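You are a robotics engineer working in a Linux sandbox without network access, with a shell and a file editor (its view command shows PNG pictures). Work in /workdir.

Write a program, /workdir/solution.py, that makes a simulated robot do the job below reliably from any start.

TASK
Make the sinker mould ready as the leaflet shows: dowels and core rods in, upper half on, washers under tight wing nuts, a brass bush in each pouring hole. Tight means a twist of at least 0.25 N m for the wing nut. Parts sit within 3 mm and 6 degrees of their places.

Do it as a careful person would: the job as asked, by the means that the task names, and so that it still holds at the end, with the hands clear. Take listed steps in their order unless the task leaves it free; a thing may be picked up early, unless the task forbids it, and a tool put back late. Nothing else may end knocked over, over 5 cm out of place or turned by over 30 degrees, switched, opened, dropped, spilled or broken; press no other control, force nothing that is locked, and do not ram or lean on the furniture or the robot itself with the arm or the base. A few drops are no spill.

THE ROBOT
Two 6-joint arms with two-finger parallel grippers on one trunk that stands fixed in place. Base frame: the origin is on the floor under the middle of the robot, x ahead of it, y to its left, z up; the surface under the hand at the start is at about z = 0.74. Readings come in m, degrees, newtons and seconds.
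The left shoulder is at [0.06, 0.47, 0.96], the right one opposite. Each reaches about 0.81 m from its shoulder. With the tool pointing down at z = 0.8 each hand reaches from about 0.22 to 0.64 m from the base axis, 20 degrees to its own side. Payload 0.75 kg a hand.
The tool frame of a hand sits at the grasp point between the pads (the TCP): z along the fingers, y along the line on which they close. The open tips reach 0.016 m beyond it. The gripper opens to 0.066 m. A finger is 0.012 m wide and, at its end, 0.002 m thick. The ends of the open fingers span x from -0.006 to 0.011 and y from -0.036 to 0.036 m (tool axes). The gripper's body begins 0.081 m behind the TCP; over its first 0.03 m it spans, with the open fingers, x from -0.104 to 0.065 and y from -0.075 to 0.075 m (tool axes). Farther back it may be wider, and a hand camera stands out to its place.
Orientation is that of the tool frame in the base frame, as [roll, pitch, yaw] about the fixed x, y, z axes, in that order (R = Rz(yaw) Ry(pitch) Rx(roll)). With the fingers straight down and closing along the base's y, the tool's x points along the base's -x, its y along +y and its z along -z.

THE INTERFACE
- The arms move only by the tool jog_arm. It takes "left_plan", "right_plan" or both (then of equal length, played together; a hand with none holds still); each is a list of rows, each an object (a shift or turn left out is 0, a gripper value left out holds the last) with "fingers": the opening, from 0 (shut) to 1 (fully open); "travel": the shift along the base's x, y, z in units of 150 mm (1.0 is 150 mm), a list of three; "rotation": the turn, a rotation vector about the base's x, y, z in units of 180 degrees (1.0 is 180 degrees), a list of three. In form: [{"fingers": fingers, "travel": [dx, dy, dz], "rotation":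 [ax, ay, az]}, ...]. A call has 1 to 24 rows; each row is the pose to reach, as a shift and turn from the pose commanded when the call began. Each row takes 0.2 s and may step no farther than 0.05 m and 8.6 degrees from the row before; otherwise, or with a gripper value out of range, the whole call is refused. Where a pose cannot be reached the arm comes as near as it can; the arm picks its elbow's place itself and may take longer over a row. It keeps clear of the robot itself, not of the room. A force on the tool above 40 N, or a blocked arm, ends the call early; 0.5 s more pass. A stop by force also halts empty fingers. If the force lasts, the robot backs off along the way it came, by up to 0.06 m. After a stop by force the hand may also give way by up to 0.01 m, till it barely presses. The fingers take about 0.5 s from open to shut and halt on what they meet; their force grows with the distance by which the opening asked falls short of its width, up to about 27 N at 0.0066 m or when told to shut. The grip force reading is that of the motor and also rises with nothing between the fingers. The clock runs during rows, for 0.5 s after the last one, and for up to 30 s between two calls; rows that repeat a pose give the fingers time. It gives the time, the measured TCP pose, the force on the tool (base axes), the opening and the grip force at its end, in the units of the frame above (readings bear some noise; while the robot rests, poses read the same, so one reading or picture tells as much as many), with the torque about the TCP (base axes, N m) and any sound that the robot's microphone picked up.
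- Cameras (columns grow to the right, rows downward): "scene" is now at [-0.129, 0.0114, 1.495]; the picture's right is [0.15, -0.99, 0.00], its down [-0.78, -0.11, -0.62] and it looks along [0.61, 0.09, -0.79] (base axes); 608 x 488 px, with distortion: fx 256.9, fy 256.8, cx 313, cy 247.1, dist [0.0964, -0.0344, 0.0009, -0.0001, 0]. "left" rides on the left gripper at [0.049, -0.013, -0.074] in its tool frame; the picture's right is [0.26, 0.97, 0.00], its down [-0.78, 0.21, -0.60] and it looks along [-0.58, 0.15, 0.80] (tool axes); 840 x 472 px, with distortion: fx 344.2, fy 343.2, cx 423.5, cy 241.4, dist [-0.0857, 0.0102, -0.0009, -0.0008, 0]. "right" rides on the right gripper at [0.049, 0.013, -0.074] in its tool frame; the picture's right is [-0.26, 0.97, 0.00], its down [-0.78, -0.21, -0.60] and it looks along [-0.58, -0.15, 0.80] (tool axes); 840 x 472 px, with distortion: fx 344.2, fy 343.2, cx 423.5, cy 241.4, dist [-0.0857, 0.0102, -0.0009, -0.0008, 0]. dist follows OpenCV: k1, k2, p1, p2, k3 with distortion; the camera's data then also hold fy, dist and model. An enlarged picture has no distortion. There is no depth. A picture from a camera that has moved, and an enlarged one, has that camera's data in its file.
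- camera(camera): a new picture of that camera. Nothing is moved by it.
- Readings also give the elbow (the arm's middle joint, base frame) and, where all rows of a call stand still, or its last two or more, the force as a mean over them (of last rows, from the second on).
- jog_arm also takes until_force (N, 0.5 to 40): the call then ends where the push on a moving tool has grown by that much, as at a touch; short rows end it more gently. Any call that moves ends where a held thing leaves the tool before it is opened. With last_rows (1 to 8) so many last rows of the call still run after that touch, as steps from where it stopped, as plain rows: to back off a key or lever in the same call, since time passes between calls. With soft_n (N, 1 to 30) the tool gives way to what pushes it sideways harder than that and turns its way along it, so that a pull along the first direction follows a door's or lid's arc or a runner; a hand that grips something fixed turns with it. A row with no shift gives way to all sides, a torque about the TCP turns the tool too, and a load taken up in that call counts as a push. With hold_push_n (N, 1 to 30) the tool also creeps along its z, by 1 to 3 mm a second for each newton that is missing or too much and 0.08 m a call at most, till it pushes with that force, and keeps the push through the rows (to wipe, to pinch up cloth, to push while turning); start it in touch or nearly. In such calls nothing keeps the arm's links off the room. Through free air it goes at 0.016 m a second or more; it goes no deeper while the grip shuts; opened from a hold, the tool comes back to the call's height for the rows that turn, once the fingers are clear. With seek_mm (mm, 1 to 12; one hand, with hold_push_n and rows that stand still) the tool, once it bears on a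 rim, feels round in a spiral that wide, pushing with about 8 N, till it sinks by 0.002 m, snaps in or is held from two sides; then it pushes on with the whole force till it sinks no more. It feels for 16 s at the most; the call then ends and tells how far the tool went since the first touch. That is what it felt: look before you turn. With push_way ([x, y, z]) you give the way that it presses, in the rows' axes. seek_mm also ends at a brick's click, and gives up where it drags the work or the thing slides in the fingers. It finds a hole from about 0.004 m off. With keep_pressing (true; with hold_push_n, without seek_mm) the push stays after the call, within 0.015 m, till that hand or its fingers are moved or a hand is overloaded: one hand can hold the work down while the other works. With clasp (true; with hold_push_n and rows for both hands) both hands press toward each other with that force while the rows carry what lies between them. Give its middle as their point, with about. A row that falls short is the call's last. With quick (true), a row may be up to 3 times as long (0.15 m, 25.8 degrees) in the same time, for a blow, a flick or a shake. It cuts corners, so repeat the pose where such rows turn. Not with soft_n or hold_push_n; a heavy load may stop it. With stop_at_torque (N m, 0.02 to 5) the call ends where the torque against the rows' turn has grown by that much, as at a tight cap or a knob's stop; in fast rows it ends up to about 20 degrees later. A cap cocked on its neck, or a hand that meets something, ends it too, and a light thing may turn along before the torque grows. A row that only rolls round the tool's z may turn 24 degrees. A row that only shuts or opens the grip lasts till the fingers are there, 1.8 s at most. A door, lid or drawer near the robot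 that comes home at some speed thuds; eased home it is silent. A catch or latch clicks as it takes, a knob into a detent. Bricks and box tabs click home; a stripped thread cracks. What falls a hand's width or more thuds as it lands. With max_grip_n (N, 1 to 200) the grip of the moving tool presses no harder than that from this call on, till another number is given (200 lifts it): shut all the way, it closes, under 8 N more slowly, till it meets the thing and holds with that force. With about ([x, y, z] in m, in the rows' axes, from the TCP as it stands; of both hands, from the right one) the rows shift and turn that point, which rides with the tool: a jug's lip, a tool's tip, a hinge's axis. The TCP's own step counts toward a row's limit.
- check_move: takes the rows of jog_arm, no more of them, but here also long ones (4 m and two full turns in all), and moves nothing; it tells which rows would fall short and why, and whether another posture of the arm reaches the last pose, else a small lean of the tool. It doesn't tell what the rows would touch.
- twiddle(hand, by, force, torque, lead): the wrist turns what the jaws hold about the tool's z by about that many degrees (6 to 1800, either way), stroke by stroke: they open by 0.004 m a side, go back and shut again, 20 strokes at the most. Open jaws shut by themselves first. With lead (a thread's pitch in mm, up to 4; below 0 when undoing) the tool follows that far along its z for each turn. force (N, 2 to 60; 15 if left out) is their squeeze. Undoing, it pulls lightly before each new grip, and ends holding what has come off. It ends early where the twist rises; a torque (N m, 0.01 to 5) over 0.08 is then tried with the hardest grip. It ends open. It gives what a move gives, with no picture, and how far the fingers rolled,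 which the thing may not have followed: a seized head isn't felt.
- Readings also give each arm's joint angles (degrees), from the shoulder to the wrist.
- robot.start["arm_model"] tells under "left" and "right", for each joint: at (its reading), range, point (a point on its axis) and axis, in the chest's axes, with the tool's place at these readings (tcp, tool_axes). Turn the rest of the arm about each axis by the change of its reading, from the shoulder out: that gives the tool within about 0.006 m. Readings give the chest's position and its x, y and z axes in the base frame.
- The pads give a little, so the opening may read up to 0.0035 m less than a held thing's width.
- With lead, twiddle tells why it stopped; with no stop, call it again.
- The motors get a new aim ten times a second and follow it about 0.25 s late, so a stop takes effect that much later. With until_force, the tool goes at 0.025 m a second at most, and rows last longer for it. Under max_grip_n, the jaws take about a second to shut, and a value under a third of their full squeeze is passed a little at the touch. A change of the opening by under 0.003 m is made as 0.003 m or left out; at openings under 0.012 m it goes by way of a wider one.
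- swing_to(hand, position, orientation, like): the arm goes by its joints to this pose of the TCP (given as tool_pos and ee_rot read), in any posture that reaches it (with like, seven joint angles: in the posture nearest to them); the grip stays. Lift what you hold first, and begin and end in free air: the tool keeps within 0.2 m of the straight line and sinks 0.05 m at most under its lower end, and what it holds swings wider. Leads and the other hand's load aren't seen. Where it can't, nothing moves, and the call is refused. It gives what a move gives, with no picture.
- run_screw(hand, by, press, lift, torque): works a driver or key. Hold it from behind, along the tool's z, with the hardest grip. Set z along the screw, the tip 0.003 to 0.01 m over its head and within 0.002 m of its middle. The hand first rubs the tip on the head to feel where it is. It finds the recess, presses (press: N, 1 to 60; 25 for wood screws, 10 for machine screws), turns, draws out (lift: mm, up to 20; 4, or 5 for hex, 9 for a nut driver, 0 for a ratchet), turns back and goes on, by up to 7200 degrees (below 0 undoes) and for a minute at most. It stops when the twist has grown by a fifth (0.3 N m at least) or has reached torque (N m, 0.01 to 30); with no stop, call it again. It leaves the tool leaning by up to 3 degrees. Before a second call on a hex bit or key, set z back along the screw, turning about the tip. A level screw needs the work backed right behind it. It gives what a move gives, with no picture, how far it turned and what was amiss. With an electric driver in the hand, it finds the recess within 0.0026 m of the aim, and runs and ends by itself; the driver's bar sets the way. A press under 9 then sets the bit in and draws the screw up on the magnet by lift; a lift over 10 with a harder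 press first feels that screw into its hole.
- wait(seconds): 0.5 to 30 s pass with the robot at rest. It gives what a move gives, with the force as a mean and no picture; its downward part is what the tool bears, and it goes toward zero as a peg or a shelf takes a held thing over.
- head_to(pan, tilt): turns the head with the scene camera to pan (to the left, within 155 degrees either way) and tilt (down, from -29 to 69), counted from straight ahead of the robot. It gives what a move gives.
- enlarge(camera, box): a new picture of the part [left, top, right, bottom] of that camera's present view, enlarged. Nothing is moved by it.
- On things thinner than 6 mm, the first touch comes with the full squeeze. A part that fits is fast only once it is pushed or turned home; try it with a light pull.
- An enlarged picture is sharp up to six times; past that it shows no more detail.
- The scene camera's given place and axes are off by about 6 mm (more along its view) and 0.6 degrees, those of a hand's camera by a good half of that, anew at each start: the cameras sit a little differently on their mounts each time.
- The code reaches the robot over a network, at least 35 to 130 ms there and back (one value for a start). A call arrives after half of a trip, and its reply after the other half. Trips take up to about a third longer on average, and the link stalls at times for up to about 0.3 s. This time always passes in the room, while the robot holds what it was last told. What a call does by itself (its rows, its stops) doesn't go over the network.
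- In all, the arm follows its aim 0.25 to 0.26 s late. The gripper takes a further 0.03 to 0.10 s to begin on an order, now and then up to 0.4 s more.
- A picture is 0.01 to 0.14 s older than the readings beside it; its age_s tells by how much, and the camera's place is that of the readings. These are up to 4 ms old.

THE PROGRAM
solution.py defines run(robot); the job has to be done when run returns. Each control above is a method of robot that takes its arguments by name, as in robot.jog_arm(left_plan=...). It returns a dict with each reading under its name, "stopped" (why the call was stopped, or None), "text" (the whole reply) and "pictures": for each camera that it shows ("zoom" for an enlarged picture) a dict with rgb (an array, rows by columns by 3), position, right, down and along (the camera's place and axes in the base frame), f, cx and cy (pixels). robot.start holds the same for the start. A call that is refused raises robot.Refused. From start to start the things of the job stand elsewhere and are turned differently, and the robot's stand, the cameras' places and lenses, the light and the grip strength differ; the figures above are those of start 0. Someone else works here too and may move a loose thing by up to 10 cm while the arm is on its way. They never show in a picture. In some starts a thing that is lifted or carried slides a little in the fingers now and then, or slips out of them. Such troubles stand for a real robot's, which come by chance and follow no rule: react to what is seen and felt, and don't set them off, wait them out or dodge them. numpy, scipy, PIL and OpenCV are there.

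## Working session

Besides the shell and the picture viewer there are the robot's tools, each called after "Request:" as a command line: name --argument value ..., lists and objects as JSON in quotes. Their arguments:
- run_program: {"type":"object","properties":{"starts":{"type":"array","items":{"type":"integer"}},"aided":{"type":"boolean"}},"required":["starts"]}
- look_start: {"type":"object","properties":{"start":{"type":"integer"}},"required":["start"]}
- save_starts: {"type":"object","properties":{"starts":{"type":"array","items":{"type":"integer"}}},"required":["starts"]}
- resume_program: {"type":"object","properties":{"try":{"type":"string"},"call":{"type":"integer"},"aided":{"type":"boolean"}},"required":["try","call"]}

Start 0 reads:
time: 0.0
left_tool_pos: [0.3591, 0.2151, 1.0598]
left_ee_rot: [179.6, -0.4, 180.0]
left_wrist_force: [0.1, 0.0, 0.5]
left_moment: [0.06, 0.03, -0.01]
left_opening: 0.0661
left_finger_force: 0.1
left_joint angles: [40.5, 6.9, 0.0, 81.4, 0.0, 92.3, 40.4]
left_elbow: [0.1321, 0.4079, 1.2512]
right_tool_pos: [0.2801, -0.0746, 1.0778]
right_ee_rot: [-179.3, -0.2, -180.0]
right_wrist_force: [-0.3, -0.3, -1.5]
right_moment: [0.05, -0.01, 0.03]
right_opening: 0.0661
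right_finger_force: 0.0
right_joint angles: [60.9, 20.4, 0.0, 58.7, -0.1, 101.7, 60.9]
right_elbow: [0.1381, -0.3301, 1.221]
chest position: [0.0001, -0.0, 0.9601]
chest axes: [[1.0, 0.0004, 0.0], [-0.0004, 1.0, 0.0], [0.0, 0.0, 1.0]]
head pan, tilt: [8.4, 51.9]
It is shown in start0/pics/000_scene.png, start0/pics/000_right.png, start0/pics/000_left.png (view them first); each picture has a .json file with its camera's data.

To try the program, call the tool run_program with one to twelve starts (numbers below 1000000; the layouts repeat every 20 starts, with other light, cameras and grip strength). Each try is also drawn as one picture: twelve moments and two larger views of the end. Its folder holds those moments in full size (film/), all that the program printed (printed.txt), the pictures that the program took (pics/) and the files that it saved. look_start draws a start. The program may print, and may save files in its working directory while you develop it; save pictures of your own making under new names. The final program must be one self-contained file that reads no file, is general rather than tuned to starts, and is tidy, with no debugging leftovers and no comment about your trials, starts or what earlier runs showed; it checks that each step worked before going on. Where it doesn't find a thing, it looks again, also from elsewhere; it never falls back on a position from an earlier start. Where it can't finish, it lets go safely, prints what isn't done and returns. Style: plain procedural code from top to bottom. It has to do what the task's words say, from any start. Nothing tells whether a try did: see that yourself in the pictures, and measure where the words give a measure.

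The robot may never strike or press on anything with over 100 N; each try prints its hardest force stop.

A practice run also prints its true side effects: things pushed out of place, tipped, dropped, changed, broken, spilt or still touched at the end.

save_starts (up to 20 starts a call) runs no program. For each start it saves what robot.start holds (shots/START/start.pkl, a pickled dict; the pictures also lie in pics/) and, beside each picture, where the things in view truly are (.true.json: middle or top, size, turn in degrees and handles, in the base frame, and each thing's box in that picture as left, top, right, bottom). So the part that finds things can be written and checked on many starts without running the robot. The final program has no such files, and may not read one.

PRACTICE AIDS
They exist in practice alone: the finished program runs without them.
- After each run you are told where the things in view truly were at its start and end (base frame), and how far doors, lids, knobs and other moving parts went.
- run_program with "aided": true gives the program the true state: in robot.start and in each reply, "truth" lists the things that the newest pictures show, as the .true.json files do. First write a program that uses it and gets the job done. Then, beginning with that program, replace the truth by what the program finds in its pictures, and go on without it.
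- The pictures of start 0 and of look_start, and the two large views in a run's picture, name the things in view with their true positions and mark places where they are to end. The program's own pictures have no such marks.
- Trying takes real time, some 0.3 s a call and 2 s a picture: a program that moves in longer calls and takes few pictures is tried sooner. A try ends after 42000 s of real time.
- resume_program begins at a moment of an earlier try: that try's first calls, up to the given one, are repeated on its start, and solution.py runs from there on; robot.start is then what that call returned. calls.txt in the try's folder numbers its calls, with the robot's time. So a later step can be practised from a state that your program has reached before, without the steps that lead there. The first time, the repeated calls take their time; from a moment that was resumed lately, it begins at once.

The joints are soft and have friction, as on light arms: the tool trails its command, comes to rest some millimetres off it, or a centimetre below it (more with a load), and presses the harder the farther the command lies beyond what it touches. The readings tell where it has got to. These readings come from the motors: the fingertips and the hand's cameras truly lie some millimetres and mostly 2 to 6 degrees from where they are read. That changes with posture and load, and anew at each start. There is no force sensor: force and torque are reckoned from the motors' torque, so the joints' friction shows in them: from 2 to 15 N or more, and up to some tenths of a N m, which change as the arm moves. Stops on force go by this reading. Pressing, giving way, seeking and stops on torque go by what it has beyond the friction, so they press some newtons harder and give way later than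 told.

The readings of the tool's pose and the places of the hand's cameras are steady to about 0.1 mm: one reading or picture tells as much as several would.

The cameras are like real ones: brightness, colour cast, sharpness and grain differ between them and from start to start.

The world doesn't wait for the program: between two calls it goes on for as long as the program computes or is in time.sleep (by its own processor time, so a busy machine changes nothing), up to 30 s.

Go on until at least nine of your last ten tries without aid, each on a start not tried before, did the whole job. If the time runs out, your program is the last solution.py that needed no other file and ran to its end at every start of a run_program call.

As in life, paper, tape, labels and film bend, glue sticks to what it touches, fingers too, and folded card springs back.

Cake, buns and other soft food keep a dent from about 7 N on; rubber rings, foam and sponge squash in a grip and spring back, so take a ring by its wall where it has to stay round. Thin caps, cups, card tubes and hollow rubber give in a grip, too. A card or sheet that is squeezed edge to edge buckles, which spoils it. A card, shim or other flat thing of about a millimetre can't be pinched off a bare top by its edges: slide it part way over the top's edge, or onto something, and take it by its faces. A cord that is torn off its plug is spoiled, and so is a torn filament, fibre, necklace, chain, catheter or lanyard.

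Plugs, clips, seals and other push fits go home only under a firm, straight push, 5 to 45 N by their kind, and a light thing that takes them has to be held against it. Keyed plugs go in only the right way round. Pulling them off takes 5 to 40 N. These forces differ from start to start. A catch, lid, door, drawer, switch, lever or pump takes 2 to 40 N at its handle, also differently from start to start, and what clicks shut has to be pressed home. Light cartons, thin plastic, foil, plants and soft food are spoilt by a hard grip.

```bash
cd /workdir; ls -laR . | head -50; cat start0/pics/*.json; nproc; python3 -V
```

```text
.:
total 16
drwxr-xr-x  4 agent agent 4096 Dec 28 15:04 .
drwxr-xr-x 22 root  root  4096 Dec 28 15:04 ..
drwxr-xr-x  2 agent agent 4096 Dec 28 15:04 pics
drwxr-xr-x  3 agent agent 4096 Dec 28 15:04 start0

./pics:
total 8
drwxr-xr-x 2 agent agent 4096 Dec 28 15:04 .
drwxr-xr-x 4 agent agent 4096 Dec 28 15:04 ..

./start0:
total 12
drwxr-xr-x 3 agent agent 4096 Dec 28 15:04 .
drwxr-xr-x 4 agent agent 4096 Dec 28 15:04 ..
drwxr-xr-x 2 agent agent 4096 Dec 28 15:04 pics

./start0/pics:
total 1516
drwxr-xr-x 2 agent agent   4096 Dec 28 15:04 .
drwxr-xr-x 3 agent agent   4096 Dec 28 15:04 ..
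-rw-r--r-- 1 agent agent    276 Jan  1  1970 000_left.json
-rw-r--r-- 1 agent agent 566010 Jan  1  1970 000_left.png
-rw-r--r-- 1 agent agent    278 Jan  1  1970 000_right.json
-rw-r--r-- 1 agent agent 603171 Jan  1  1970 000_right.png
-rw-r--r-- 1 agent agent    272 Jan  1  1970 000_scene.json
-rw-r--r-- 1 agent agent 354281 Jan  1  1970 000_scene.png
{"position": [0.3108, 0.202, 1.1334], "right": [-0.2552, 0.9668, 0.0065], "down": [0.7777, 0.2013, 0.5956], "along": [0.5746, 0.157, -0.8033], "f": 344.2, "cx": 423.5, "cy": 241.4, "fy": 343.2, "dist": [-0.0857, 0.0102, -0.0009, -0.0008, 0], "model": "radial", "age_s": 0.045}{"position": [0.2319, -0.061, 1.151], "right": [0.256, 0.9666, -0.0118], "down": [0.7761, -0.1982, 0.5985], "along": [0.5763, -0.1624, -0.8009], "f": 344.2, "cx": 423.5, "cy": 241.4, "fy": 343.2, "dist": [-0.0857, 0.0102, -0.0009, -0.0008, 0], "model": "radial", "age_s": 0.054}{"position": [-0.129, 0.0114, 1.495], "right": [0.146, -0.9893, 0.0], "down": [-0.779, -0.1149, -0.6164], "along": [0.6098, 0.09, -0.7874], "f": 256.9, "cx": 313.0, "cy": 247.1, "fy": 256.8, "dist": [0.0964, -0.0344, 0.0009, -0.0001, 0], "model": "radial", "age_s": 0.049}2
Python 3.13.15
```

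View /workdir/start0/pics/000_scene.png

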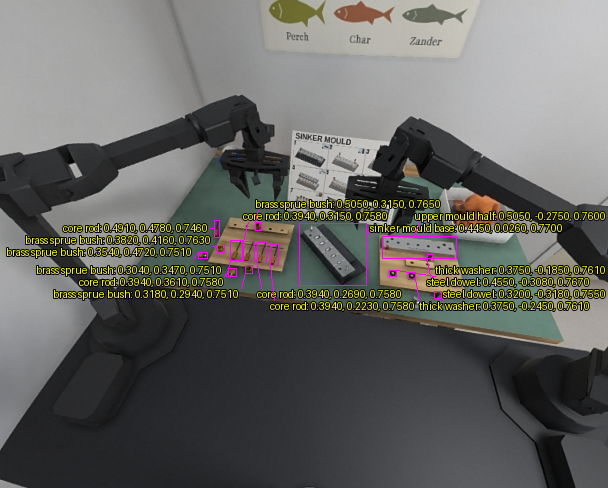

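View /workdir/start0/pics/000_right.png

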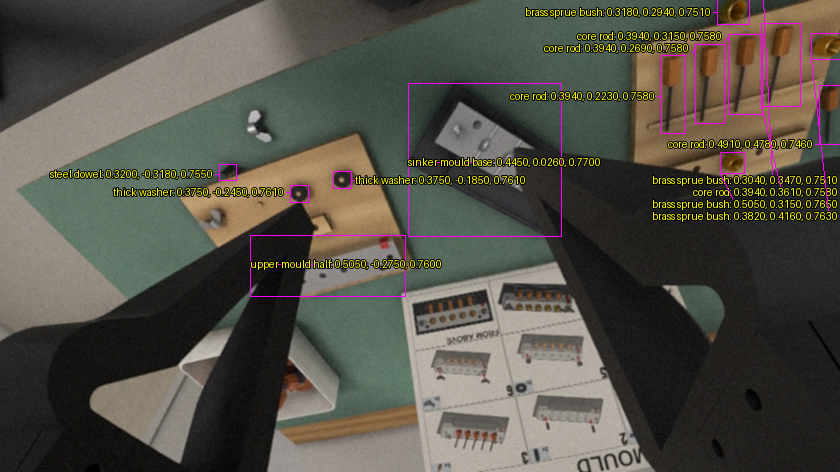

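View /workdir/start0/pics/000_left.png

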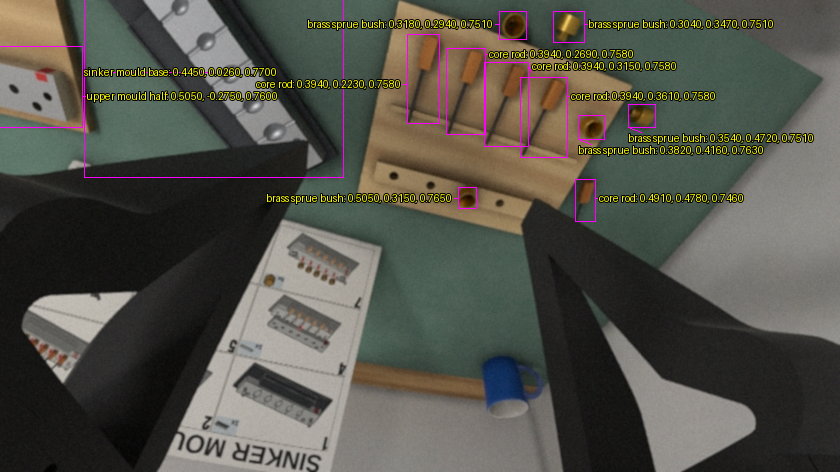

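Request:
save_starts --starts '[0,1,2,3,4,5,6,7,8,9,10,11,12,13,14,15,16,17,18,19]'

```text
shots/0: start.pkl, pics/000_scene.true.json, pics/000_right.true.json, pics/000_left.true.json
shots/1: start.pkl, pics/000_scene.true.json, pics/000_right.true.json, pics/000_left.true.json
shots/2: start.pkl, pics/000_scene.true.json, pics/000_right.true.json, pics/000_left.true.json
shots/3: start.pkl, pics/000_scene.true.json, pics/000_right.true.json, pics/000_left.true.json
shots/4: start.pkl, pics/000_scene.true.json, pics/000_right.true.json, pics/000_left.true.json
shots/5: start.pkl, pics/000_scene.true.json, pics/000_right.true.json, pics/000_left.true.json
shots/6: start.pkl, pics/000_scene.true.json, pics/000_right.true.json, pics/000_left.true.json
shots/7: start.pkl, pics/000_scene.true.json, pics/000_right.true.json, pics/000_left.true.json
shots/8: start.pkl, pics/000_scene.true.json, pics/000_right.true.json, pics/000_left.true.json
shots/9: start.pkl, pics/000_scene.true.json, pics/000_right.true.json, pics/000_left.true.json
shots/10: start.pkl, pics/000_scene.true.json, pics/000_right.true.json, pics/000_left.true.json
shots/11: start.pkl, pics/000_scene.true.json, pics/000_right.true.json, pics/000_left.true.json
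shots/12: start.pkl, pics/000_scene.true.json, pics/000_right.true.json, pics/000_left.true.json
shots/13: start.pkl, pics/000_scene.true.json, pics/000_right.true.json, pics/000_left.true.json
shots/14: start.pkl, pics/000_scene.true.json, pics/000_right.true.json, pics/000_left.true.json
shots/15: start.pkl, pics/000_scene.true.json, pics/000_right.true.json, pics/000_left.true.json
shots/16: start.pkl, pics/000_scene.true.json, pics/000_right.true.json, pics/000_left.true.json
shots/17: start.pkl, pics/000_scene.true.json, pics/000_right.true.json, pics/000_left.true.json
shots/18: start.pkl, pics/000_scene.true.json, pics/000_right.true.json, pics/000_left.true.json
shots/19: start.pkl, pics/000_scene.true.json, pics/000_right.true.json, pics/000_left.true.json
```

```bash
cd /workdir; ls -R . | head -80; cat shots/0/*.true.json shots/0/pics/*.true.json 2>/dev/null | head -200
```

```text
.:
pics
shots
start0

./pics:

./shots:
0
1
10
11
12
13
14
15
16
17
18
19
2
3
4
5
6
7
8
9

./shots/0:
pics
start.pkl

./shots/0/pics:
000_left.json
000_left.png
000_left.true.json
000_right.json
000_right.png
000_right.true.json
000_scene.json
000_scene.png
000_scene.true.json

./shots/1:
pics
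start.pkl

./shots/1/pics:
000_left.json
000_left.png
000_left.true.json
000_right.json
000_right.png
000_right.true.json
000_scene.json
000_scene.png
000_scene.true.json

./shots/10:
pics
start.pkl

./shots/10/pics:
000_left.json
000_left.png
000_left.true.json
000_right.json
000_right.png
000_right.true.json
000_scene.json
000_scene.png
000_scene.true.json

./shots/11:
pics
start.pkl

./shots/11/pics:
000_left.json
{"time_s": 0.0, "things": [{"name": "sinker mould base", "centre": [0.445, 0.026, 0.77], "size": [0.26, 0.11, 0.06], "yaw": 43.0, "tilt": 0, "foot_top_z": [0.74, 0.8], "box": [84, -31, 343, 177]}, {"name": "core rod", "centre": [0.491, 0.478, 0.746], "size": [0.013, 0.088, 0.013], "yaw": 18.0, "tilt": 90, "foot_top_z": [0.74, 0.753], "box": [575, 179, 595, 221]}, {"name": "brass sprue bush", "centre": [0.304, 0.347, 0.751], "size": [0.022, 0.022, 0.023], "yaw": -91.0, "tilt": 90, "foot_top_z": [0.738, 0.764], "box": [553, 11, 584, 42]}, {"name": "core rod", "centre": [0.394, 0.361, 0.758], "size": [0.013, 0.088, 0.013], "yaw": -90.0, "tilt": 0, "foot_top_z": [0.752, 0.765], "box": [520, 77, 567, 157]}, {"name": "brass sprue bush", "centre": [0.354, 0.472, 0.751], "size": [0.022, 0.022, 0.023], "yaw": -179.0, "tilt": 90, "foot_top_z": [0.738, 0.764], "box": [628, 104, 655, 127]}, {"name": "core rod", "centre": [0.394, 0.315, 0.758], "size": [0.013, 0.088, 0.013], "yaw": -90.0, "tilt": 0, "foot_top_z": [0.752, 0.765], "box": [484, 62, 528, 146]}, {"name": "brass sprue bush", "centre": [0.505, 0.315, 0.765], "size": [0.022, 0.022, 0.023], "yaw": -90.0, "tilt": 0, "foot_top_z": [0.754, 0.777], "box": [458, 187, 476, 208]}, {"name": "core rod", "centre": [0.394, 0.269, 0.758], "size": [0.013, 0.088, 0.013], "yaw": -90.0, "tilt": 0, "foot_top_z": [0.752, 0.765], "box":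 [446, 48, 485, 134]}, {"name": "brass sprue bush", "centre": [0.382, 0.416, 0.763], "size": [0.022, 0.022, 0.023], "yaw": -97.0, "tilt": 0, "foot_top_z": [0.752, 0.775], "box": [578, 115, 604, 139]}, {"name": "core rod", "centre": [0.394, 0.223, 0.758], "size": [0.013, 0.088, 0.013], "yaw": -90.0, "tilt": 0, "foot_top_z": [0.752, 0.765], "box": [407, 34, 439, 123]}, {"name": "brass sprue bush", "centre": [0.318, 0.294, 0.751], "size": [0.022, 0.022, 0.023], "yaw": -61.0, "tilt": 0, "foot_top_z": [0.74, 0.763], "box": [499, 11, 526, 39]}, {"name": "upper mould half", "centre": [0.505, -0.275, 0.76], "size": [0.24, 0.052, 0.016], "yaw": -90.0, "tilt": 0, "foot_top_z": [0.752, 0.768], "box": [-17, 46, 82, 127]}, {"name": "steel dowel", "centre": [0.32, -0.318, 0.755], "size": [0.01, 0.01, 0.03], "yaw": 95.0, "tilt": 0, "foot_top_z": [0.74, 0.77]}, {"name": "thick washer", "centre": [0.375, -0.185, 0.761], "size": [0.022, 0.022, 0.005], "yaw": -90.0, "tilt": 0, "foot_top_z": [0.759, 0.764]}, {"name": "steel dowel", "centre": [0.455, -0.308, 0.767], "size": [0.01, 0.01, 0.03], "yaw": 59.0, "tilt": 0, "foot_top_z": [0.752, 0.782]}, {"name": "thick washer", "centre": [0.375, -0.245, 0.761], "size": [0.022, 0.022, 0.005], "yaw": -90.0, "tilt": 0, "foot_top_z": [0.759, 0.764]}]}{"time_s": 0.0, "things": [{"name": "sinker mould base", "centre": [0.445, 0.026, 0.77], "size": [0.26, 0.11, 0.06], "yaw": 43.0, "tilt": 0, "foot_top_z": [0.74, 0.8], "box": [408, 83, 561, 236]}, {"name": "core rod", "centre": [0.491, 0.478, 0.746], "size": [0.013, 0.088, 0.013], "yaw": 18.0, "tilt": 90, "foot_top_z": [0.74, 0.753], "box": [819, 85, 842, 144]}, {"name": "brass sprue bush", "centre": [0.304, 0.347, 0.751], "size": [0.022, 0.022, 0.023], "yaw": -91.0, "tilt": 90, "foot_top_z": [0.738, 0.764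], "box": [763, -10, 781, -1]}, {"name": "core rod", "centre": [0.394, 0.361, 0.758], "size": [0.013, 0.088, 0.013], "yaw": -90.0, "tilt": 0, "foot_top_z": [0.752, 0.765], "box": [761, 23, 800, 106]}, {"name": "brass sprue bush", "centre": [0.354, 0.472, 0.751], "size": [0.022, 0.022, 0.023], "yaw": -179.0, "tilt": 90, "foot_top_z": [0.738, 0.764]}, {"name": "core rod", "centre": [0.394, 0.315, 0.758], "size": [0.013, 0.088, 0.013], "yaw": -90.0, "tilt": 0, "foot_top_z": [0.752, 0.765], "box": [728, 34, 762, 114]}, {"name": "brass sprue bush", "centre": [0.505, 0.315, 0.765], "size": [0.022, 0.022, 0.023], "yaw": -90.0, "tilt": 0, "foot_top_z": [0.754, 0.777], "box": [720, 152, 744, 173]}, {"name": "core rod", "centre": [0.394, 0.269, 0.758], "size": [0.013, 0.088, 0.013], "yaw": -90.0, "tilt": 0, "foot_top_z": [0.752, 0.765], "box": [695, 44, 724, 123]}, {"name": "brass sprue bush", "centre": [0.382, 0.416, 0.763], "size": [0.022, 0.022, 0.023], "yaw": -97.0, "tilt": 0, "foot_top_z": [0.752, 0.775], "box": [811, 33, 845, 59]}, {"name": "core rod", "centre": [0.394, 0.223, 0.758], "size": [0.013, 0.088, 0.013], "yaw": -90.0, "tilt": 0, "foot_top_z": [0.752, 0.765], "box": [661, 55, 685, 133]}, {"name": "brass sprue bush", "centre": [0.318, 0.294, 0.751], "size": [0.022, 0.022, 0.023], "yaw": -61.0, "tilt": 0, "foot_top_z": [0.74, 0.763], "box": [717, -3, 749, 24]}, {"name": "upper mould half", "centre": [0.505, -0.275, 0.76], "size": [0.24, 0.052, 0.016], "yaw": -90.0, "tilt": 0, "foot_top_z": [0.752, 0.768], "box": [250, 235, 405, 296]}, {"name": "steel dowel", "centre": [0.32, -0.318, 0.755], "size": [0.01, 0.01, 0.03], "yaw": 95.0, "tilt": 0, "foot_top_z": [0.74, 0.77], "box": [219, 164, 236, 180]}, {"name": "thick washer", "centre": [0.375, -0.185, 0.761], "size": [0.022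, 0.022, 0.005], "yaw": -90.0, "tilt": 0, "foot_top_z": [0.759, 0.764], "box": [333, 171, 351, 188]}, {"name": "steel dowel", "centre": [0.455, -0.308, 0.767], "size": [0.01, 0.01, 0.03], "yaw": 59.0, "tilt": 0, "foot_top_z": [0.752, 0.782]}, {"name": "thick washer", "centre": [0.375, -0.245, 0.761], "size": [0.022, 0.022, 0.005], "yaw": -90.0, "tilt": 0, "foot_top_z": [0.759, 0.764], "box": [290, 185, 308, 202]}]}{"time_s": 0.0, "things": [{"name": "sinker mould base", "centre": [0.445, 0.026, 0.77], "size": [0.26, 0.11, 0.06], "yaw": 43.0, "tilt": 0, "foot_top_z": [0.74, 0.8], "box": [299, 223, 366, 285]}, {"name": "core rod", "centre": [0.491, 0.478, 0.746], "size": [0.013, 0.088, 0.013], "yaw": 18.0, "tilt": 90, "foot_top_z": [0.74, 0.753], "box": [214, 220, 219, 237]}, {"name": "brass sprue bush", "centre": [0.304, 0.347, 0.751], "size": [0.022, 0.022, 0.023], "yaw": -91.0, "tilt": 90, "foot_top_z": [0.738, 0.764], "box": [228, 268, 236, 276]}, {"name": "core rod", "centre": [0.394, 0.361, 0.758], "size": [0.013, 0.088, 0.013], "yaw": -90.0, "tilt": 0, "foot_top_z": [0.752, 0.765], "box": [230, 240, 242, 260]}, {"name": "brass sprue bush", "centre": [0.354, 0.472, 0.751], "size": [0.022, 0.022, 0.023], "yaw": -179.0, "tilt": 90, "foot_top_z": [0.738, 0.764], "box": [198, 252, 207, 258]}, {"name": "core rod", "centre": [0.394, 0.315, 0.758], "size": [0.013, 0.088, 0.013], "yaw": -90.0, "tilt": 0, "foot_top_z": [0.752, 0.765], "box": [243, 241, 254, 261]}, {"name": "brass sprue bush", "centre": [0.505, 0.315, 0.765], "size": [0.022, 0.022, 0.023], "yaw": -90.0, "tilt": 0, "foot_top_z": [0.754, 0.777], "box": [255, 222, 261, 230]}, {"name": "core rod", "centre": [0.394, 0.269, 0.758], "size": [0.013, 0.088, 0.013], "yaw": -90.0, "tilt": 0, "foot_top_z": [0.752, 0.765],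 "box": [257, 242, 266, 263]}, {"name": "brass sprue bush", "centre": [0.382, 0.416, 0.763], "size": [0.022, 0.022, 0.023], "yaw": -97.0, "tilt": 0, "foot_top_z": [0.752, 0.775], "box": [217, 245, 224, 252]}, {"name": "core rod", "centre": [0.394, 0.223, 0.758], "size": [0.013, 0.088, 0.013], "yaw": -90.0, "tilt": 0, "foot_top_z": [0.752, 0.765], "box": [270, 244, 278, 265]}, {"name": "brass sprue bush", "centre": [0.318, 0.294, 0.751], "size": [0.022, 0.022, 0.023], "yaw": -61.0, "tilt": 0, "foot_top_z": [0.74, 0.763], "box": [245, 265, 252, 273]}, {"name": "upper mould half", "centre": [0.505, -0.275, 0.76], "size": [0.24, 0.052, 0.016], "yaw": -90.0, "tilt": 0, "foot_top_z": [0.752, 0.768], "box": [382, 236, 456, 258]}, {"name": "steel dowel", "centre": [0.32, -0.318, 0.755], "size": [0.01, 0.01, 0.03], "yaw": 95.0, "tilt": 0, "foot_top_z": [0.74, 0.77], "box": [434, 291, 441, 298]}, {"name": "thick washer", "centre": [0.375, -0.185, 0.761], "size": [0.022, 0.022, 0.005], "yaw": -90.0, "tilt": 0, "foot_top_z": [0.759, 0.764], "box": [389, 270, 396, 276]}, {"name": "steel dowel", "centre": [0.455, -0.308, 0.767], "size": [0.01, 0.01, 0.03], "yaw": 59.0, "tilt": 0, "foot_top_z": [0.752, 0.782], "box": [427, 254, 433, 261]}, {"name": "thick washer", "centre": [0.375, -0.245, 0.761], "size": [0.022, 0.022, 0.005], "yaw": -90.0, "tilt": 0, "foot_top_z": [0.759, 0.764], "box": [408, 272, 415, 279]}]}
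```

```bash
cd /workdir; cat > show_true.py <<'E'
import json,sys
for s in range(20):
    th={}
    seen=[]
    for c in ['scene','left','right']:
        d=json.load(open(f'shots/{s}/pics/000_{c}.true.json'))
        for t in d['things']:
            k=(t['name'],tuple(t['centre']))
            if k not in th: th[k]=t
    print('START',s)
    for k in sorted(th):
        t=th[k]; print('  ',t['name'][:12].ljust(12),t['centre'],t['size'] if 'mould' in t['name'] else '',t['yaw'],t['tilt'],{a:b for a,b in t.items() if a not in('name','centre','size','yaw','tilt','foot_top_z','box')} or '')
E
python3 show_true.py | head -130
python3 -c "
import pickle
d=pickle.load(open('shots/0/start.pkl','rb'))
for k,v in d.items():
    if k!='pictures': print(k,v)
print({k:v for k,v in d['pictures']['left'].items() if k!='rgb'})
"
```

```text
START 0
   brass sprue  [0.304, 0.347, 0.751]  -91.0 90 
   brass sprue  [0.318, 0.294, 0.751]  -61.0 0 
   brass sprue  [0.354, 0.472, 0.751]  -179.0 90 
   brass sprue  [0.382, 0.416, 0.763]  -97.0 0 
   brass sprue  [0.505, 0.315, 0.765]  -90.0 0 
   core rod     [0.394, 0.223, 0.758]  -90.0 0 
   core rod     [0.394, 0.269, 0.758]  -90.0 0 
   core rod     [0.394, 0.315, 0.758]  -90.0 0 
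   core rod     [0.394, 0.361, 0.758]  -90.0 0 
   core rod     [0.491, 0.478, 0.746]  18.0 90 
   sinker mould [0.445, 0.026, 0.77] [0.26, 0.11, 0.06] 43.0 0 
   steel dowel  [0.32, -0.318, 0.755]  95.0 0 
   steel dowel  [0.455, -0.308, 0.767]  59.0 0 
   thick washer [0.375, -0.245, 0.761]  -90.0 0 
   thick washer [0.375, -0.185, 0.761]  -90.0 0 
   upper mould  [0.505, -0.275, 0.76] [0.24, 0.052, 0.016] -90.0 0 
START 1
   brass sprue  [0.408, 0.445, 0.751]  -88.0 90 
   brass sprue  [0.478, 0.357, 0.763]  145.0 0 
   brass sprue  [0.575, 0.473, 0.751]  2.0 90 
   brass sprue  [0.585, 0.163, 0.751]  -179.0 90 
   brass sprue  [0.605, 0.315, 0.765]  -90.0 0 
   core rod     [0.423, 0.209, 0.746]  -5.0 0 
   core rod     [0.494, 0.269, 0.758]  -90.0 0 
   core rod     [0.494, 0.315, 0.758]  -90.0 0 
   core rod     [0.503, 0.426, 0.758]  -115.0 0 
   core rod     [0.676, 0.424, 0.751]  -55.0 16 
   sinker mould [0.5, 0.012, 0.77] [0.26, 0.11, 0.06] -12.0 0 
   steel dowel  [0.461, -0.227, 0.767]  -68.0 0 
   steel dowel  [0.678, -0.318, 0.755]  129.0 0 
   thick washer [0.418, -0.174, 0.761]  -80.0 0 
   thick washer [0.428, -0.233, 0.761]  -80.0 0 
   upper mould  [0.562, -0.24, 0.76] [0.24, 0.052, 0.016] -80.0 0 
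START 2
   brass sprue  [0.435, 0.594, 0.751]  -56.0 180 
   brass sprue  [0.521, 0.498, 0.763]  -88.0 90 
   brass sprue  [0.527, 0.331, 0.763]  7.0 0 
   brass sprue  [0.559, 0.418, 0.765]  -90.0 0 
   brass sprue  [0.6, 0.542, 0.763]  -67.0 0 
   core rod     [0.448, 0.417, 0.758]  -90.0 0 
   core rod     [0.448, 0.463, 0.758]  -90.0 0 
   core rod     [0.449, 0.325, 0.758]  -90.0 0 
   core rod     [0.449, 0.371, 0.758]  -90.0 0 
   core rod     [0.521, 0.541, 0.758]  91.0 0 
   sinker mould [0.462, 0.137, 0.77] [0.26, 0.11, 0.06] 39.0 0 
   steel dowel  [0.368, -0.205, 0.755]  -1.0 0 
   steel dowel  [0.492, -0.115, 0.767]  84.0 0 
   thick washer [0.425, -0.145, 0.761]  -90.0 0 
   thick washer [0.425, -0.085, 0.761]  -90.0 0 
   upper mould  [0.555, -0.175, 0.76] [0.24, 0.052, 0.016] -90.0 0 
START 3
   brass sprue  [0.409, 0.394, 0.751]  88.0 90 
   brass sprue  [0.424, 0.432, 0.751]  -97.0 0 
   brass sprue  [0.557, 0.519, 0.751]  -177.0 90 
   brass sprue  [0.608, 0.31, 0.765]  -92.0 0 
   brass sprue  [0.609, 0.356, 0.765]  -92.0 0 
   core rod     [0.43, 0.51, 0.758]  36.0 0 
   core rod     [0.497, 0.314, 0.758]  -92.0 0 
   core rod     [0.498, 0.36, 0.758]  -92.0 0 
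   core rod     [0.5, 0.406, 0.758]  -92.0 0 
   core rod     [0.509, 0.48, 0.758]  -16.0 0 
   sinker mould [0.529, 0.058, 0.77] [0.26, 0.11, 0.06] -90.0 0 
   steel dowel  [0.666, -0.29, 0.745]  90.0 90 
   steel dowel  [0.692, -0.269, 0.755]  -62.0 0 
   thick washer [0.475, -0.195, 0.761]  -90.0 0 
   thick washer [0.475, -0.135, 0.761]  -90.0 0 
   upper mould  [0.605, -0.225, 0.76] [0.24, 0.052, 0.016] -90.0 0 
START 4
   brass sprue  [0.398, 0.395, 0.751]  146.0 0 
   brass sprue  [0.479, 0.423, 0.751]  -177.0 90 
   brass sprue  [0.529, 0.424, 0.751]  6.0 90 
   brass sprue  [0.571, 0.315, 0.763]  63.0 0 
   brass sprue  [0.599, 0.274, 0.765]  -85.0 0 
   core rod     [0.412, 0.139, 0.746]  28.0 0 
   core rod     [0.485, 0.31, 0.758]  -85.0 0 
   core rod     [0.489, 0.264, 0.758]  -85.0 0 
   core rod     [0.493, 0.218, 0.758]  -85.0 0 
   core rod     [0.636, 0.389, 0.758]  -122.0 0 
   sinker mould [0.52, -0.041, 0.77] [0.26, 0.11, 0.06] 16.0 0 
   steel dowel  [0.431, -0.422, 0.767]  -80.0 0 
   steel dowel  [0.654, -0.393, 0.755]  -107.0 0 
   thick washer [0.476, -0.301, 0.761]  -93.0 0 
   thick washer [0.479, -0.241, 0.761]  -93.0 0 
   upper mould  [0.604, -0.338, 0.76] [0.24, 0.052, 0.016] -93.0 0 
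START 5
   brass sprue  [0.404, 0.496, 0.751]  -103.0 90 
   brass sprue  [0.566, 0.272, 0.763]  -108.0 0 
   brass sprue  [0.605, 0.319, 0.765]  -90.0 0 
   brass sprue  [0.605, 0.365, 0.765]  -90.0 0 
   brass sprue  [0.605, 0.457, 0.765]  -90.0 0 
   core rod     [0.459, 0.25, 0.758]  -78.0 0 
   core rod     [0.494, 0.319, 0.758]  -90.0 0 
   core rod     [0.494, 0.365, 0.758]  -90.0 0 
   core rod     [0.508, 0.419, 0.758]  -78.0 0 
   core rod     [0.615, 0.532, 0.751]  5.0 12 
   sinker mould [0.567, 0.062, 0.77] [0.26, 0.11, 0.06] 97.0 0 
   steel dowel  [0.409, -0.201, 0.755]  84.0 0 
   steel dowel  [0.411, -0.242, 0.755]  -142.0 0 
   thick washer [0.475, -0.195, 0.761]  -90.0 0 
   thick washer [0.475, -0.135, 0.761]  -90.0 0 
   upper mould  [0.601, -0.261, 0.76] [0.24, 0.052, 0.016] 98.0 0 
START 6
   brass sprue  [0.352, 0.454, 0.751]  83.0 90 
   brass sprue  [0.515, 0.271, 0.763]  27.0 0 
   brass sprue  [0.531, 0.451, 0.763]  167.0 0 
   brass sprue  [0.555, 0.365, 0.765]  -90.0 0 
   brass sprue  [0.616, 0.483, 0.751]  -79.0 90 
   core rod     [0.388, 0.259, 0.764]  -53.0 30 
   core rod     [0.444, 0.319, 0.758]  -90.0 0 
   core rod     [0.444, 0.365, 0.758]  -90.0 0 
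   core rod     [0.444, 0.411, 0.758]  -90.0 0 
   core rod     [0.513, 0.533, 0.75]  -16.0 12 
   sinker mould [0.483, 0.085, 0.77] [0.26, 0.11, 0.06] 17.0 0 
   steel dowel  [0.366, -0.281, 0.755]  -79.0 0 
   steel dowel  [0.422, -0.329, 0.767]  -3.0 0 
   thick washer [0.425, -0.195, 0.761]  -90.0 0 
   thick washer [0.425, -0.135, 0.761]  -90.0 0 
   upper mould  [0.555, -0.225, 0.76] [0.24, 0.052, 0.016] -90.0 0 
START 7
   brass sprue  [0.461, 0.415, 0.763]  -159.0 0 
   brass sprue  [0.555, 0.273, 0.765]  -90.0 0 
   brass sprue  [0.555, 0.319, 0.765]  -90.0 0 
   brass sprue  [0.555, 0.365, 0.765]  -90.0 0 
   brass sprue  [0.598, 0.459, 0.763]  -165.0 0 
   core rod     [0.36, 0.388, 0.746]  18.0 0 
   core rod     [0.389, 0.196, 0.751]  -179.0 12 
   core rod     [0.444, 0.319, 0.758]  -90.0 0 
   core rod     [0.444, 0.365, 0.758]  -90.0 0 
   core rod     [0.444, 0.457, 0.758]  -90.0 0 
stopped None
text time: 0.0
left_tool_pos: [0.3591, 0.2151, 1.0598]
left_ee_rot: [179.6, -0.4, 180.0]
left_wrist_force: [0.1, 0.0, 0.5]
left_moment: [0.06, 0.03, -0.01]
left_opening: 0.0661
left_finger_force: 0.1
left_joint angles: [40.5, 6.9, 0.0, 81.4, 0.0, 92.3, 40.4]
left_elbow: [0.1321, 0.4079, 1.2512]
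right_tool_pos: [0.2801, -0.0746, 1.0778]
right_ee_rot: [-179.3, -0.2, -180.0]
right_wrist_force: [-0.3, -0.3, -1.5]
right_moment: [0.05, -0.01, 0.03]
right_opening: 0.0661
right_finger_force: 0.0
right_joint angles: [60.9, 20.4, 0.0, 58.7, -0.1, 101.7, 60.9]
right_elbow: [0.1381, -0.3301, 1.221]
chest position: [0.0001, -0.0, 0.9601]
chest axes: [[1.0, 0.0004, 0.0], [-0.0004, 1.0, 0.0], [0.0, 0.0, 1.0]]
head pan, tilt: [8.4, 51.9]
time 0.0
left_tool_pos [0.3591, 0.2151, 1.0598]
left_ee_rot [179.6, -0.4, 180.0]
left_wrist_force [0.1, 0.0, 0.5]
left_moment [0.06, 0.03, -0.01]
left_opening 0.0661
left_finger_force 0.1
left_joint angles [40.5, 6.9, 0.0, 81.4, 0.0, 92.3, 40.4]
left_elbow [0.1321, 0.4079, 1.2512]
right_tool_pos [0.2801, -0.0746, 1.0778]
right_ee_rot [-179.3, -0.2, -180.0]
right_wrist_force [-0.3, -0.3, -1.5]
right_moment [0.05, -0.01, 0.03]
right_opening 0.0661
right_finger_force 0.0
right_joint angles [60.9, 20.4, 0.0, 58.7, -0.1, 101.7, 60.9]
right_elbow [0.1381, -0.3301, 1.221]
chest position [0.0001, -0.0, 0.9601]
chest axes [[1.0, 0.0004, 0.0], [-0.0004, 1.0, 0.0], [0.0, 0.0, 1.0]]
head pan, tilt [8.4, 51.9]
arm_model {'left': {'at': [40.47, 6.92, 0.0, 81.36, -0.03, 92.27, 40.4], 'range': [[-175.0, 175.0], [-104.0, 70.0], [0.0, 0.0], [2.0, 178.0], [-175.0, 175.0], [-105.0, 126.0], [-175.0, 175.0]], 'point': [[0.06, 0.47, -0.048], [0.06, 0.47, 0.0], [0.06, 0.47, 0.0], [0.1325, 0.4082, 0.2906], [0.2845, 0.2784, 0.2967], [0.3606, 0.2136, 0.2997], [0.3599, 0.2143, 0.1949]], 'axis': [[0.0, 0.0, -1.0], [0.649, 0.7608, 0.0], [0.0, 0.0, 0.0], [0.649, 0.7608, 0.0], [-0.7604, 0.6487, -0.03], [0.649, 0.7608, 0.0006], [0.0069, -0.0067, 1.0]], 'slides': [False, False, False, False, False, False, False], 'tcp': [0.3593, 0.2149, 0.0999], 'tool_axes': [[-1.0, 0.0003, 0.0062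], [0.0004, 1.0, 0.0067], [-0.0062, 0.0067, -1.0]]}, 'right': {'at': [60.94, 20.36, 0.0, 58.67, -0.08, 101.67, 60.86], 'range': [[-175.0, 175.0], [-104.0, 70.0], [0.0, 0.0], [2.0, 178.0], [-175.0, 175.0], [-105.0, 126.0], [-175.0, 175.0]], 'point': [[0.06, -0.47, -0.0481], [0.06, -0.47, 0.0], [0.06, -0.47, 0.0], [0.1378, -0.33, 0.2605], [0.2332, -0.1583, 0.2986], [0.2809, -0.0725, 0.3176], [0.2804, -0.0737, 0.2129]], 'axis': [[0.0, 0.0, 1.0], [-0.8741, 0.4857, 0.0], [0.0, 0.0, 0.0], [-0.8741, 0.4857, 0.0], [0.4768, 0.8582, 0.1903], [-0.874, 0.4859, -0.0014], [-0.0048, -0.0114, -0.9999]], 'slides': [False, False, False, False, False, False, False], 'tcp': [0.28, -0.0748, 0.1179], 'tool_axes': [[-1.0, -0.0003, 0.004], [-0.0003, 0.9999, -0.0114], [-0.004, -0.0114, -0.9999]]}}
{'position': array([0.3108, 0.202 , 1.1334]), 'right': array([-0.2552,  0.9668,  0.0065]), 'down': array([0.7777, 0.2013, 0.5956]), 'along': array([ 0.5746,  0.157 , -0.8033]), 'f': 344.2, 'cx': 423.5, 'cy': 241.4, 'fy': 343.2, 'dist': array([-0.0857,  0.0102, -0.0009, -0.0008,  0.    ]), 'model': 'radial', 'age_s': 0.045}
```

```bash
cd /workdir; python3 show_true.py | sed -n '131,400p' | sed 's/brass sprue /B/; s/core rod    /R/; s/steel dowel /D/; s/thick washer/W/; s/\[0.26, 0.11, 0.06\]//; s/\[0.24, 0.052, 0.016\]//; s/sinker mould/BASE/; s/upper mould/UP/' | tr -s ' ' | tr '\n' ';' | sed 's/START/\nSTART/g'
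```

```text
 BASE [0.508, 0.013, 0.77] 12.0 0 ; D [0.358, -0.307, 0.755] 67.0 0 ; D [0.445, -0.241, 0.767] 33.0 0 ; W [0.425, -0.195, 0.761] -90.0 0 ; W [0.425, -0.135, 0.761] -90.0 0 ; UP [0.555, -0.225, 0.76] -90.0 0 ;
START 8; B [0.317, 0.318, 0.751] 134.0 0 ; B [0.466, 0.306, 0.763] 82.0 0 ; B [0.469, 0.215, 0.763] 93.0 0 ; B [0.505, 0.265, 0.765] -90.0 0 ; B [0.505, 0.311, 0.765] -90.0 0 ; R [0.394, 0.219, 0.758] -90.0 0 ; R [0.394, 0.265, 0.758] -90.0 0 ; R [0.394, 0.311, 0.758] -90.0 0 ; R [0.394, 0.357, 0.758] -90.0 0 ; R [0.449, 0.418, 0.751] 48.0 19 ; BASE [0.384, -0.027, 0.77] -130.0 0 ; D [0.303, -0.311, 0.755] -137.0 0 ; D [0.405, -0.42, 0.767] 70.0 0 ; W [0.375, -0.295, 0.761] -90.0 0 ; W [0.375, -0.235, 0.761] -90.0 0 ; UP [0.505, -0.325, 0.76] -90.0 0 ;
START 9; B [0.359, 0.271, 0.763] 6.0 0 ; B [0.426, 0.414, 0.768] 100.0 0 ; B [0.472, 0.432, 0.763] -48.0 0 ; B [0.504, 0.368, 0.765] -88.0 0 ; B [0.532, 0.471, 0.763] 78.0 0 ; R [0.356, 0.469, 0.758] 117.0 0 ; R [0.393, 0.363, 0.758] -88.0 0 ; R [0.395, 0.317, 0.758] -88.0 0 ; R [0.437, 0.28, 0.758] 91.0 0 ; R [0.449, 0.51, 0.746] 3.0 90 ; BASE [0.431, 0.075, 0.77] 160.0 0 ; D [0.343, -0.327, 0.767] -174.0 0 ; D [0.41, -0.291, 0.767] 27.0 0 ; W [0.375, -0.195, 0.761] -90.0 0 ; W [0.375, -0.135, 0.761] -90.0 0 ; UP [0.505, -0.225, 0.76] -90.0 0 ;
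START 10; B [0.474, 0.426, 0.751] -180.0 90 ; B [0.555, 0.173, 0.765] -90.0 0 ; B [0.555, 0.219, 0.765] -90.0 0 ; B [0.555, 0.265, 0.765] -90.0 0 ; B [0.563, 0.426, 0.751] 180.0 90 ; R [0.415, 0.146, 0.758] -155.0 0 ; R [0.444, 0.219, 0.758] -90.0 0 ; R [0.444, 0.265, 0.758] -90.0 0 ; R [0.478, 0.313, 0.758] -72.0 0 ; R [0.597, 0.357, 0.758] 176.0 0 ; BASE [0.442, -0.041, 0.77] 161.0 0 ; D [0.393, -0.378, 0.767] -150.0 0 ; D [0.508, -0.339, 0.767] -138.0 0 ; W [0.431, -0.28, 0.761] -91.0 0 ; W [0.433, -0.22, 0.761] -91.0 0 ; UP [0.56, -0.314, 0.76] -91.0 0 ;
START 11; B [0.517, 0.209, 0.763] 95.0 90 ; B [0.522, 0.438, 0.751] -14.0 180 ; B [0.555, 0.265, 0.765] -90.0 0 ; B [0.562, 0.126, 0.754] 158.0 110 ; B [0.591, 0.378, 0.763] 5.0 0 ; R [0.353, 0.125, 0.751] 122.0 15 ; R [0.408, 0.397, 0.758] -46.0 0 ; R [0.444, 0.219, 0.758] -90.0 0 ; R [0.444, 0.265, 0.758] -90.0 0 ; R [0.445, 0.327, 0.758] -93.0 0 ; BASE [0.527, -0.035, 0.77] -88.0 0 ; D [0.437, -0.358, 0.767] -168.0 0 ; D [0.497, -0.272, 0.767] -49.0 0 ; W [0.425, -0.295, 0.761] -90.0 0 ; W [0.425, -0.235, 0.761] -90.0 0 ; UP [0.555, -0.325, 0.76] -90.0 0 ;
START 12; B [0.423, 0.302, 0.763] 148.0 0 ; B [0.529, 0.175, 0.763] -172.0 0 ; B [0.555, 0.265, 0.765] -90.0 0 ; B [0.562, 0.138, 0.763] -175.0 0 ; B [0.63, 0.365, 0.751] -89.0 90 ; R [0.355, 0.382, 0.746] 152.0 0 ; R [0.444, 0.173, 0.758] -90.0 0 ; R [0.444, 0.219, 0.758] -90.0 0 ; R [0.444, 0.265, 0.758] -90.0 0 ; R [0.455, 0.39, 0.758] -37.0 0 ; BASE [0.449, -0.074, 0.77] -10.0 0 ; D [0.366, -0.346, 0.755] -84.0 0 ; D [0.416, -0.408, 0.767] -28.0 0 ; W [0.431, -0.295, 0.761] -90.0 0 ; W [0.431, -0.235, 0.761] -90.0 0 ; UP [0.561, -0.326, 0.76] -90.0 0 ;
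START 13; B [0.482, 0.444, 0.751] -21.0 180 ; B [0.523, 0.192, 0.763] 168.0 0 ; B [0.564, 0.272, 0.765] -88.0 0 ; B [0.565, 0.226, 0.765] -88.0 0 ; B [0.634, 0.393, 0.751] 91.0 90 ; R [0.418, 0.177, 0.758] -65.0 0 ; R [0.45, 0.36, 0.758] -88.0 0 ; R [0.452, 0.314, 0.758] -88.0 0 ; R [0.453, 0.268, 0.758] -88.0 0 ; R [0.455, 0.222, 0.758] -88.0 0 ; BASE [0.488, -0.031, 0.77] -35.0 0 ; D [0.355, -0.39, 0.755] -4.0 0 ; D [0.474, -0.421, 0.767] -73.0 0 ; W [0.425, -0.295, 0.761] -90.0 0 ; W [0.425, -0.235, 0.761] -90.0 0 ; UP [0.555, -0.325, 0.76] -90.0 0 ;
START 14; B [0.368, 0.128, 0.751] 143.0 0 ; B [0.517, 0.323, 0.763] 58.0 0 ; B [0.555, 0.219, 0.765] -90.0 0 ; B [0.555, 0.265, 0.765] -90.0 0 ; B [0.593, 0.42, 0.751] 0.0 90 ; R [0.413, 0.368, 0.758] -139.0 0 ; R [0.444, 0.173, 0.758] -90.0 0 ; R [0.444, 0.219, 0.758] -90.0 0 ; R [0.444, 0.265, 0.758] -90.0 0 ; R [0.523, 0.43, 0.751] -7.0 12 ; BASE [0.463, -0.018, 0.77] 86.0 0 ; D [0.474, -0.417, 0.767] 94.0 0 ; D [0.496, -0.314, 0.767] -9.0 0 ; W [0.425, -0.295, 0.761] -90.0 0 ; W [0.425, -0.235, 0.761] -90.0 0 ; UP [0.555, -0.325, 0.76] -90.0 0 ;
START 15; B [0.411, 0.453, 0.763] -179.0 0 ; B [0.412, 0.416, 0.763] -3.0 0 ; B [0.462, 0.439, 0.763] 139.0 0 ; B [0.499, 0.369, 0.765] -91.0 0 ; B [0.573, 0.482, 0.751] 88.0 90 ; R [0.366, 0.441, 0.758] -163.0 0 ; R [0.388, 0.278, 0.758] -91.0 0 ; R [0.388, 0.324, 0.758] -91.0 0 ; R [0.389, 0.37, 0.758] -91.0 0 ; R [0.477, 0.533, 0.751] -5.0 13 ; BASE [0.398, 0.07, 0.77] 95.0 0 ; D [0.347, -0.311, 0.767] -63.0 0 ; D [0.444, -0.19, 0.767] 66.0 0 ; W [0.367, -0.142, 0.761] -87.0 0 ; W [0.37, -0.202, 0.761] -87.0 0 ; UP [0.501, -0.226, 0.76] -87.0 0 ;
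START 16; B [0.416, 0.242, 0.751] 11.0 0 ; B [0.419, 0.346, 0.752] 168.0 0 ; B [0.458, 0.407, 0.763] 138.0 0 ; B [0.605, 0.223, 0.765] -90.0 0 ; B [0.605, 0.315, 0.765] -90.0 0 ; R [0.494, 0.269, 0.758] -90.0 0 ; R [0.494, 0.315, 0.758] -90.0 0 ; R [0.531, 0.22, 0.758] -96.0 0 ; R [0.536, 0.472, 0.746] -9.0 90 ; R [0.67, 0.426, 0.746] -104.0 90 ; BASE [0.531, 0.017, 0.77] -68.0 0 ; D [0.417, -0.293, 0.745] 91.0 90 ; D [0.471, -0.379, 0.767] -124.0 0 ; W [0.479, -0.253, 0.761] -90.0 0 ; W [0.479, -0.193, 0.761] -90.0 0 ; UP [0.609, -0.284, 0.76] -90.0 0 ;
START 17; B [0.301, 0.381, 0.751] -88.0 90 ; B [0.369, 0.444, 0.763] 136.0 0 ; B [0.42, 0.364, 0.763] -106.0 0 ; B [0.471, 0.43, 0.763] 160.0 0 ; B [0.505, 0.315, 0.765] -90.0 0 ; R [0.394, 0.223, 0.758] -90.0 0 ; R [0.394, 0.269, 0.758] -90.0 0 ; R [0.394, 0.315, 0.758] -90.0 0 ; R [0.394, 0.407, 0.758] -90.0 0 ; R [0.557, 0.457, 0.746] -87.0 0 ; BASE [0.453, -0.012, 0.77] 147.0 0 ; D [0.417, -0.368, 0.767] 51.0 0 ; D [0.434, -0.221, 0.767] -83.0 0 ; W [0.375, -0.245, 0.761] -90.0 0 ; W [0.375, -0.185, 0.761] -90.0 0 ; UP [0.505, -0.275, 0.76] -90.0 0 ;
START 18; B [0.37, 0.341, 0.763] 0.0 0 ; B [0.372, 0.388, 0.763] 174.0 0 ; B [0.42, 0.177, 0.763] -153.0 0 ; B [0.472, 0.182, 0.763] -68.0 0 ; B [0.505, 0.265, 0.765] -90.0 0 ; R [0.315, 0.208, 0.746] 175.0 0 ; R [0.394, 0.219, 0.758] -90.0 0 ; R [0.394, 0.265, 0.758] -90.0 0 ; R [0.466, 0.416, 0.758] -24.0 0 ; R [0.482, 0.113, 0.746] 105.0 0 ; BASE [0.439, -0.023, 0.77] -143.0 0 ; D [0.463, -0.352, 0.767] 167.0 0 ; D [0.493, -0.352, 0.767] -12.0 0 ; W [0.375, -0.295, 0.761] -90.0 0 ; W [0.375, -0.235, 0.761] -90.0 0 ; UP [0.307, -0.422, 0.755] -83.0 16 ;
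START 19; B [0.316, 0.296, 0.751] 36.0 0 ; B [0.475, 0.195, 0.763] 43.0 0 ; B [0.505, 0.265, 0.765] -90.0 0 ; B [0.509, 0.113, 0.751] -173.0 90 ; B [0.573, 0.369, 0.751] -89.0 90 ; R [0.352, 0.168, 0.758] -127.0 0 ; R [0.356, 0.352, 0.758] -175.0 0 ; R [0.394, 0.219, 0.758] -90.0 0 ; R [0.394, 0.265, 0.758] -90.0 0 ; R [0.425, 0.384, 0.758] -46.0 0 ; BASE [0.44, -0.01, 0.77] 164.0 0 ; D [0.307, -0.288, 0.755] -175.0 0 ; D [0.395, -0.412, 0.767] 112.0 0 ; W [0.381, -0.245, 0.761] -89.0 0 ; W [0.382, -0.305, 0.761] -89.0 0 ; UP [0.531, -0.392, 0.76] 91.0 0 ;
```

```bash
cd /workdir; python3 -c "
from PIL import Image
W=Image.new('RGB',(5*400,4*260))
for s in range(20):
    im=Image.open(f'shots/{s}/pics/000_scene.png'); 
    W.paste(im.crop((130,90,530,350)),((s%5)*400,(s//5)*260))
W.save('m.png')
"; python3 -c "import cv2,scipy,numpy;print(cv2.__version__,scipy.__version__,numpy.__version__)"; pip list 2>/dev/null; free -g; which gcc g++ cc
```

```text
4.12.0 1.16.1 2.3.5
               total        used        free      shared  buff/cache   available
Mem:               3           0           3           0           0           3
Swap:              0           0           0which: no gcc in (/usr/local/sbin:/usr/local/bin:/usr/sbin:/usr/bin:/sbin:/bin)
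which: no g++ in (/usr/local/sbin:/usr/local/bin:/usr/sbin:/usr/bin:/sbin:/bin)
which: no cc in (/usr/local/sbin:/usr/local/bin:/usr/sbin:/usr/bin:/sbin:/bin)
```

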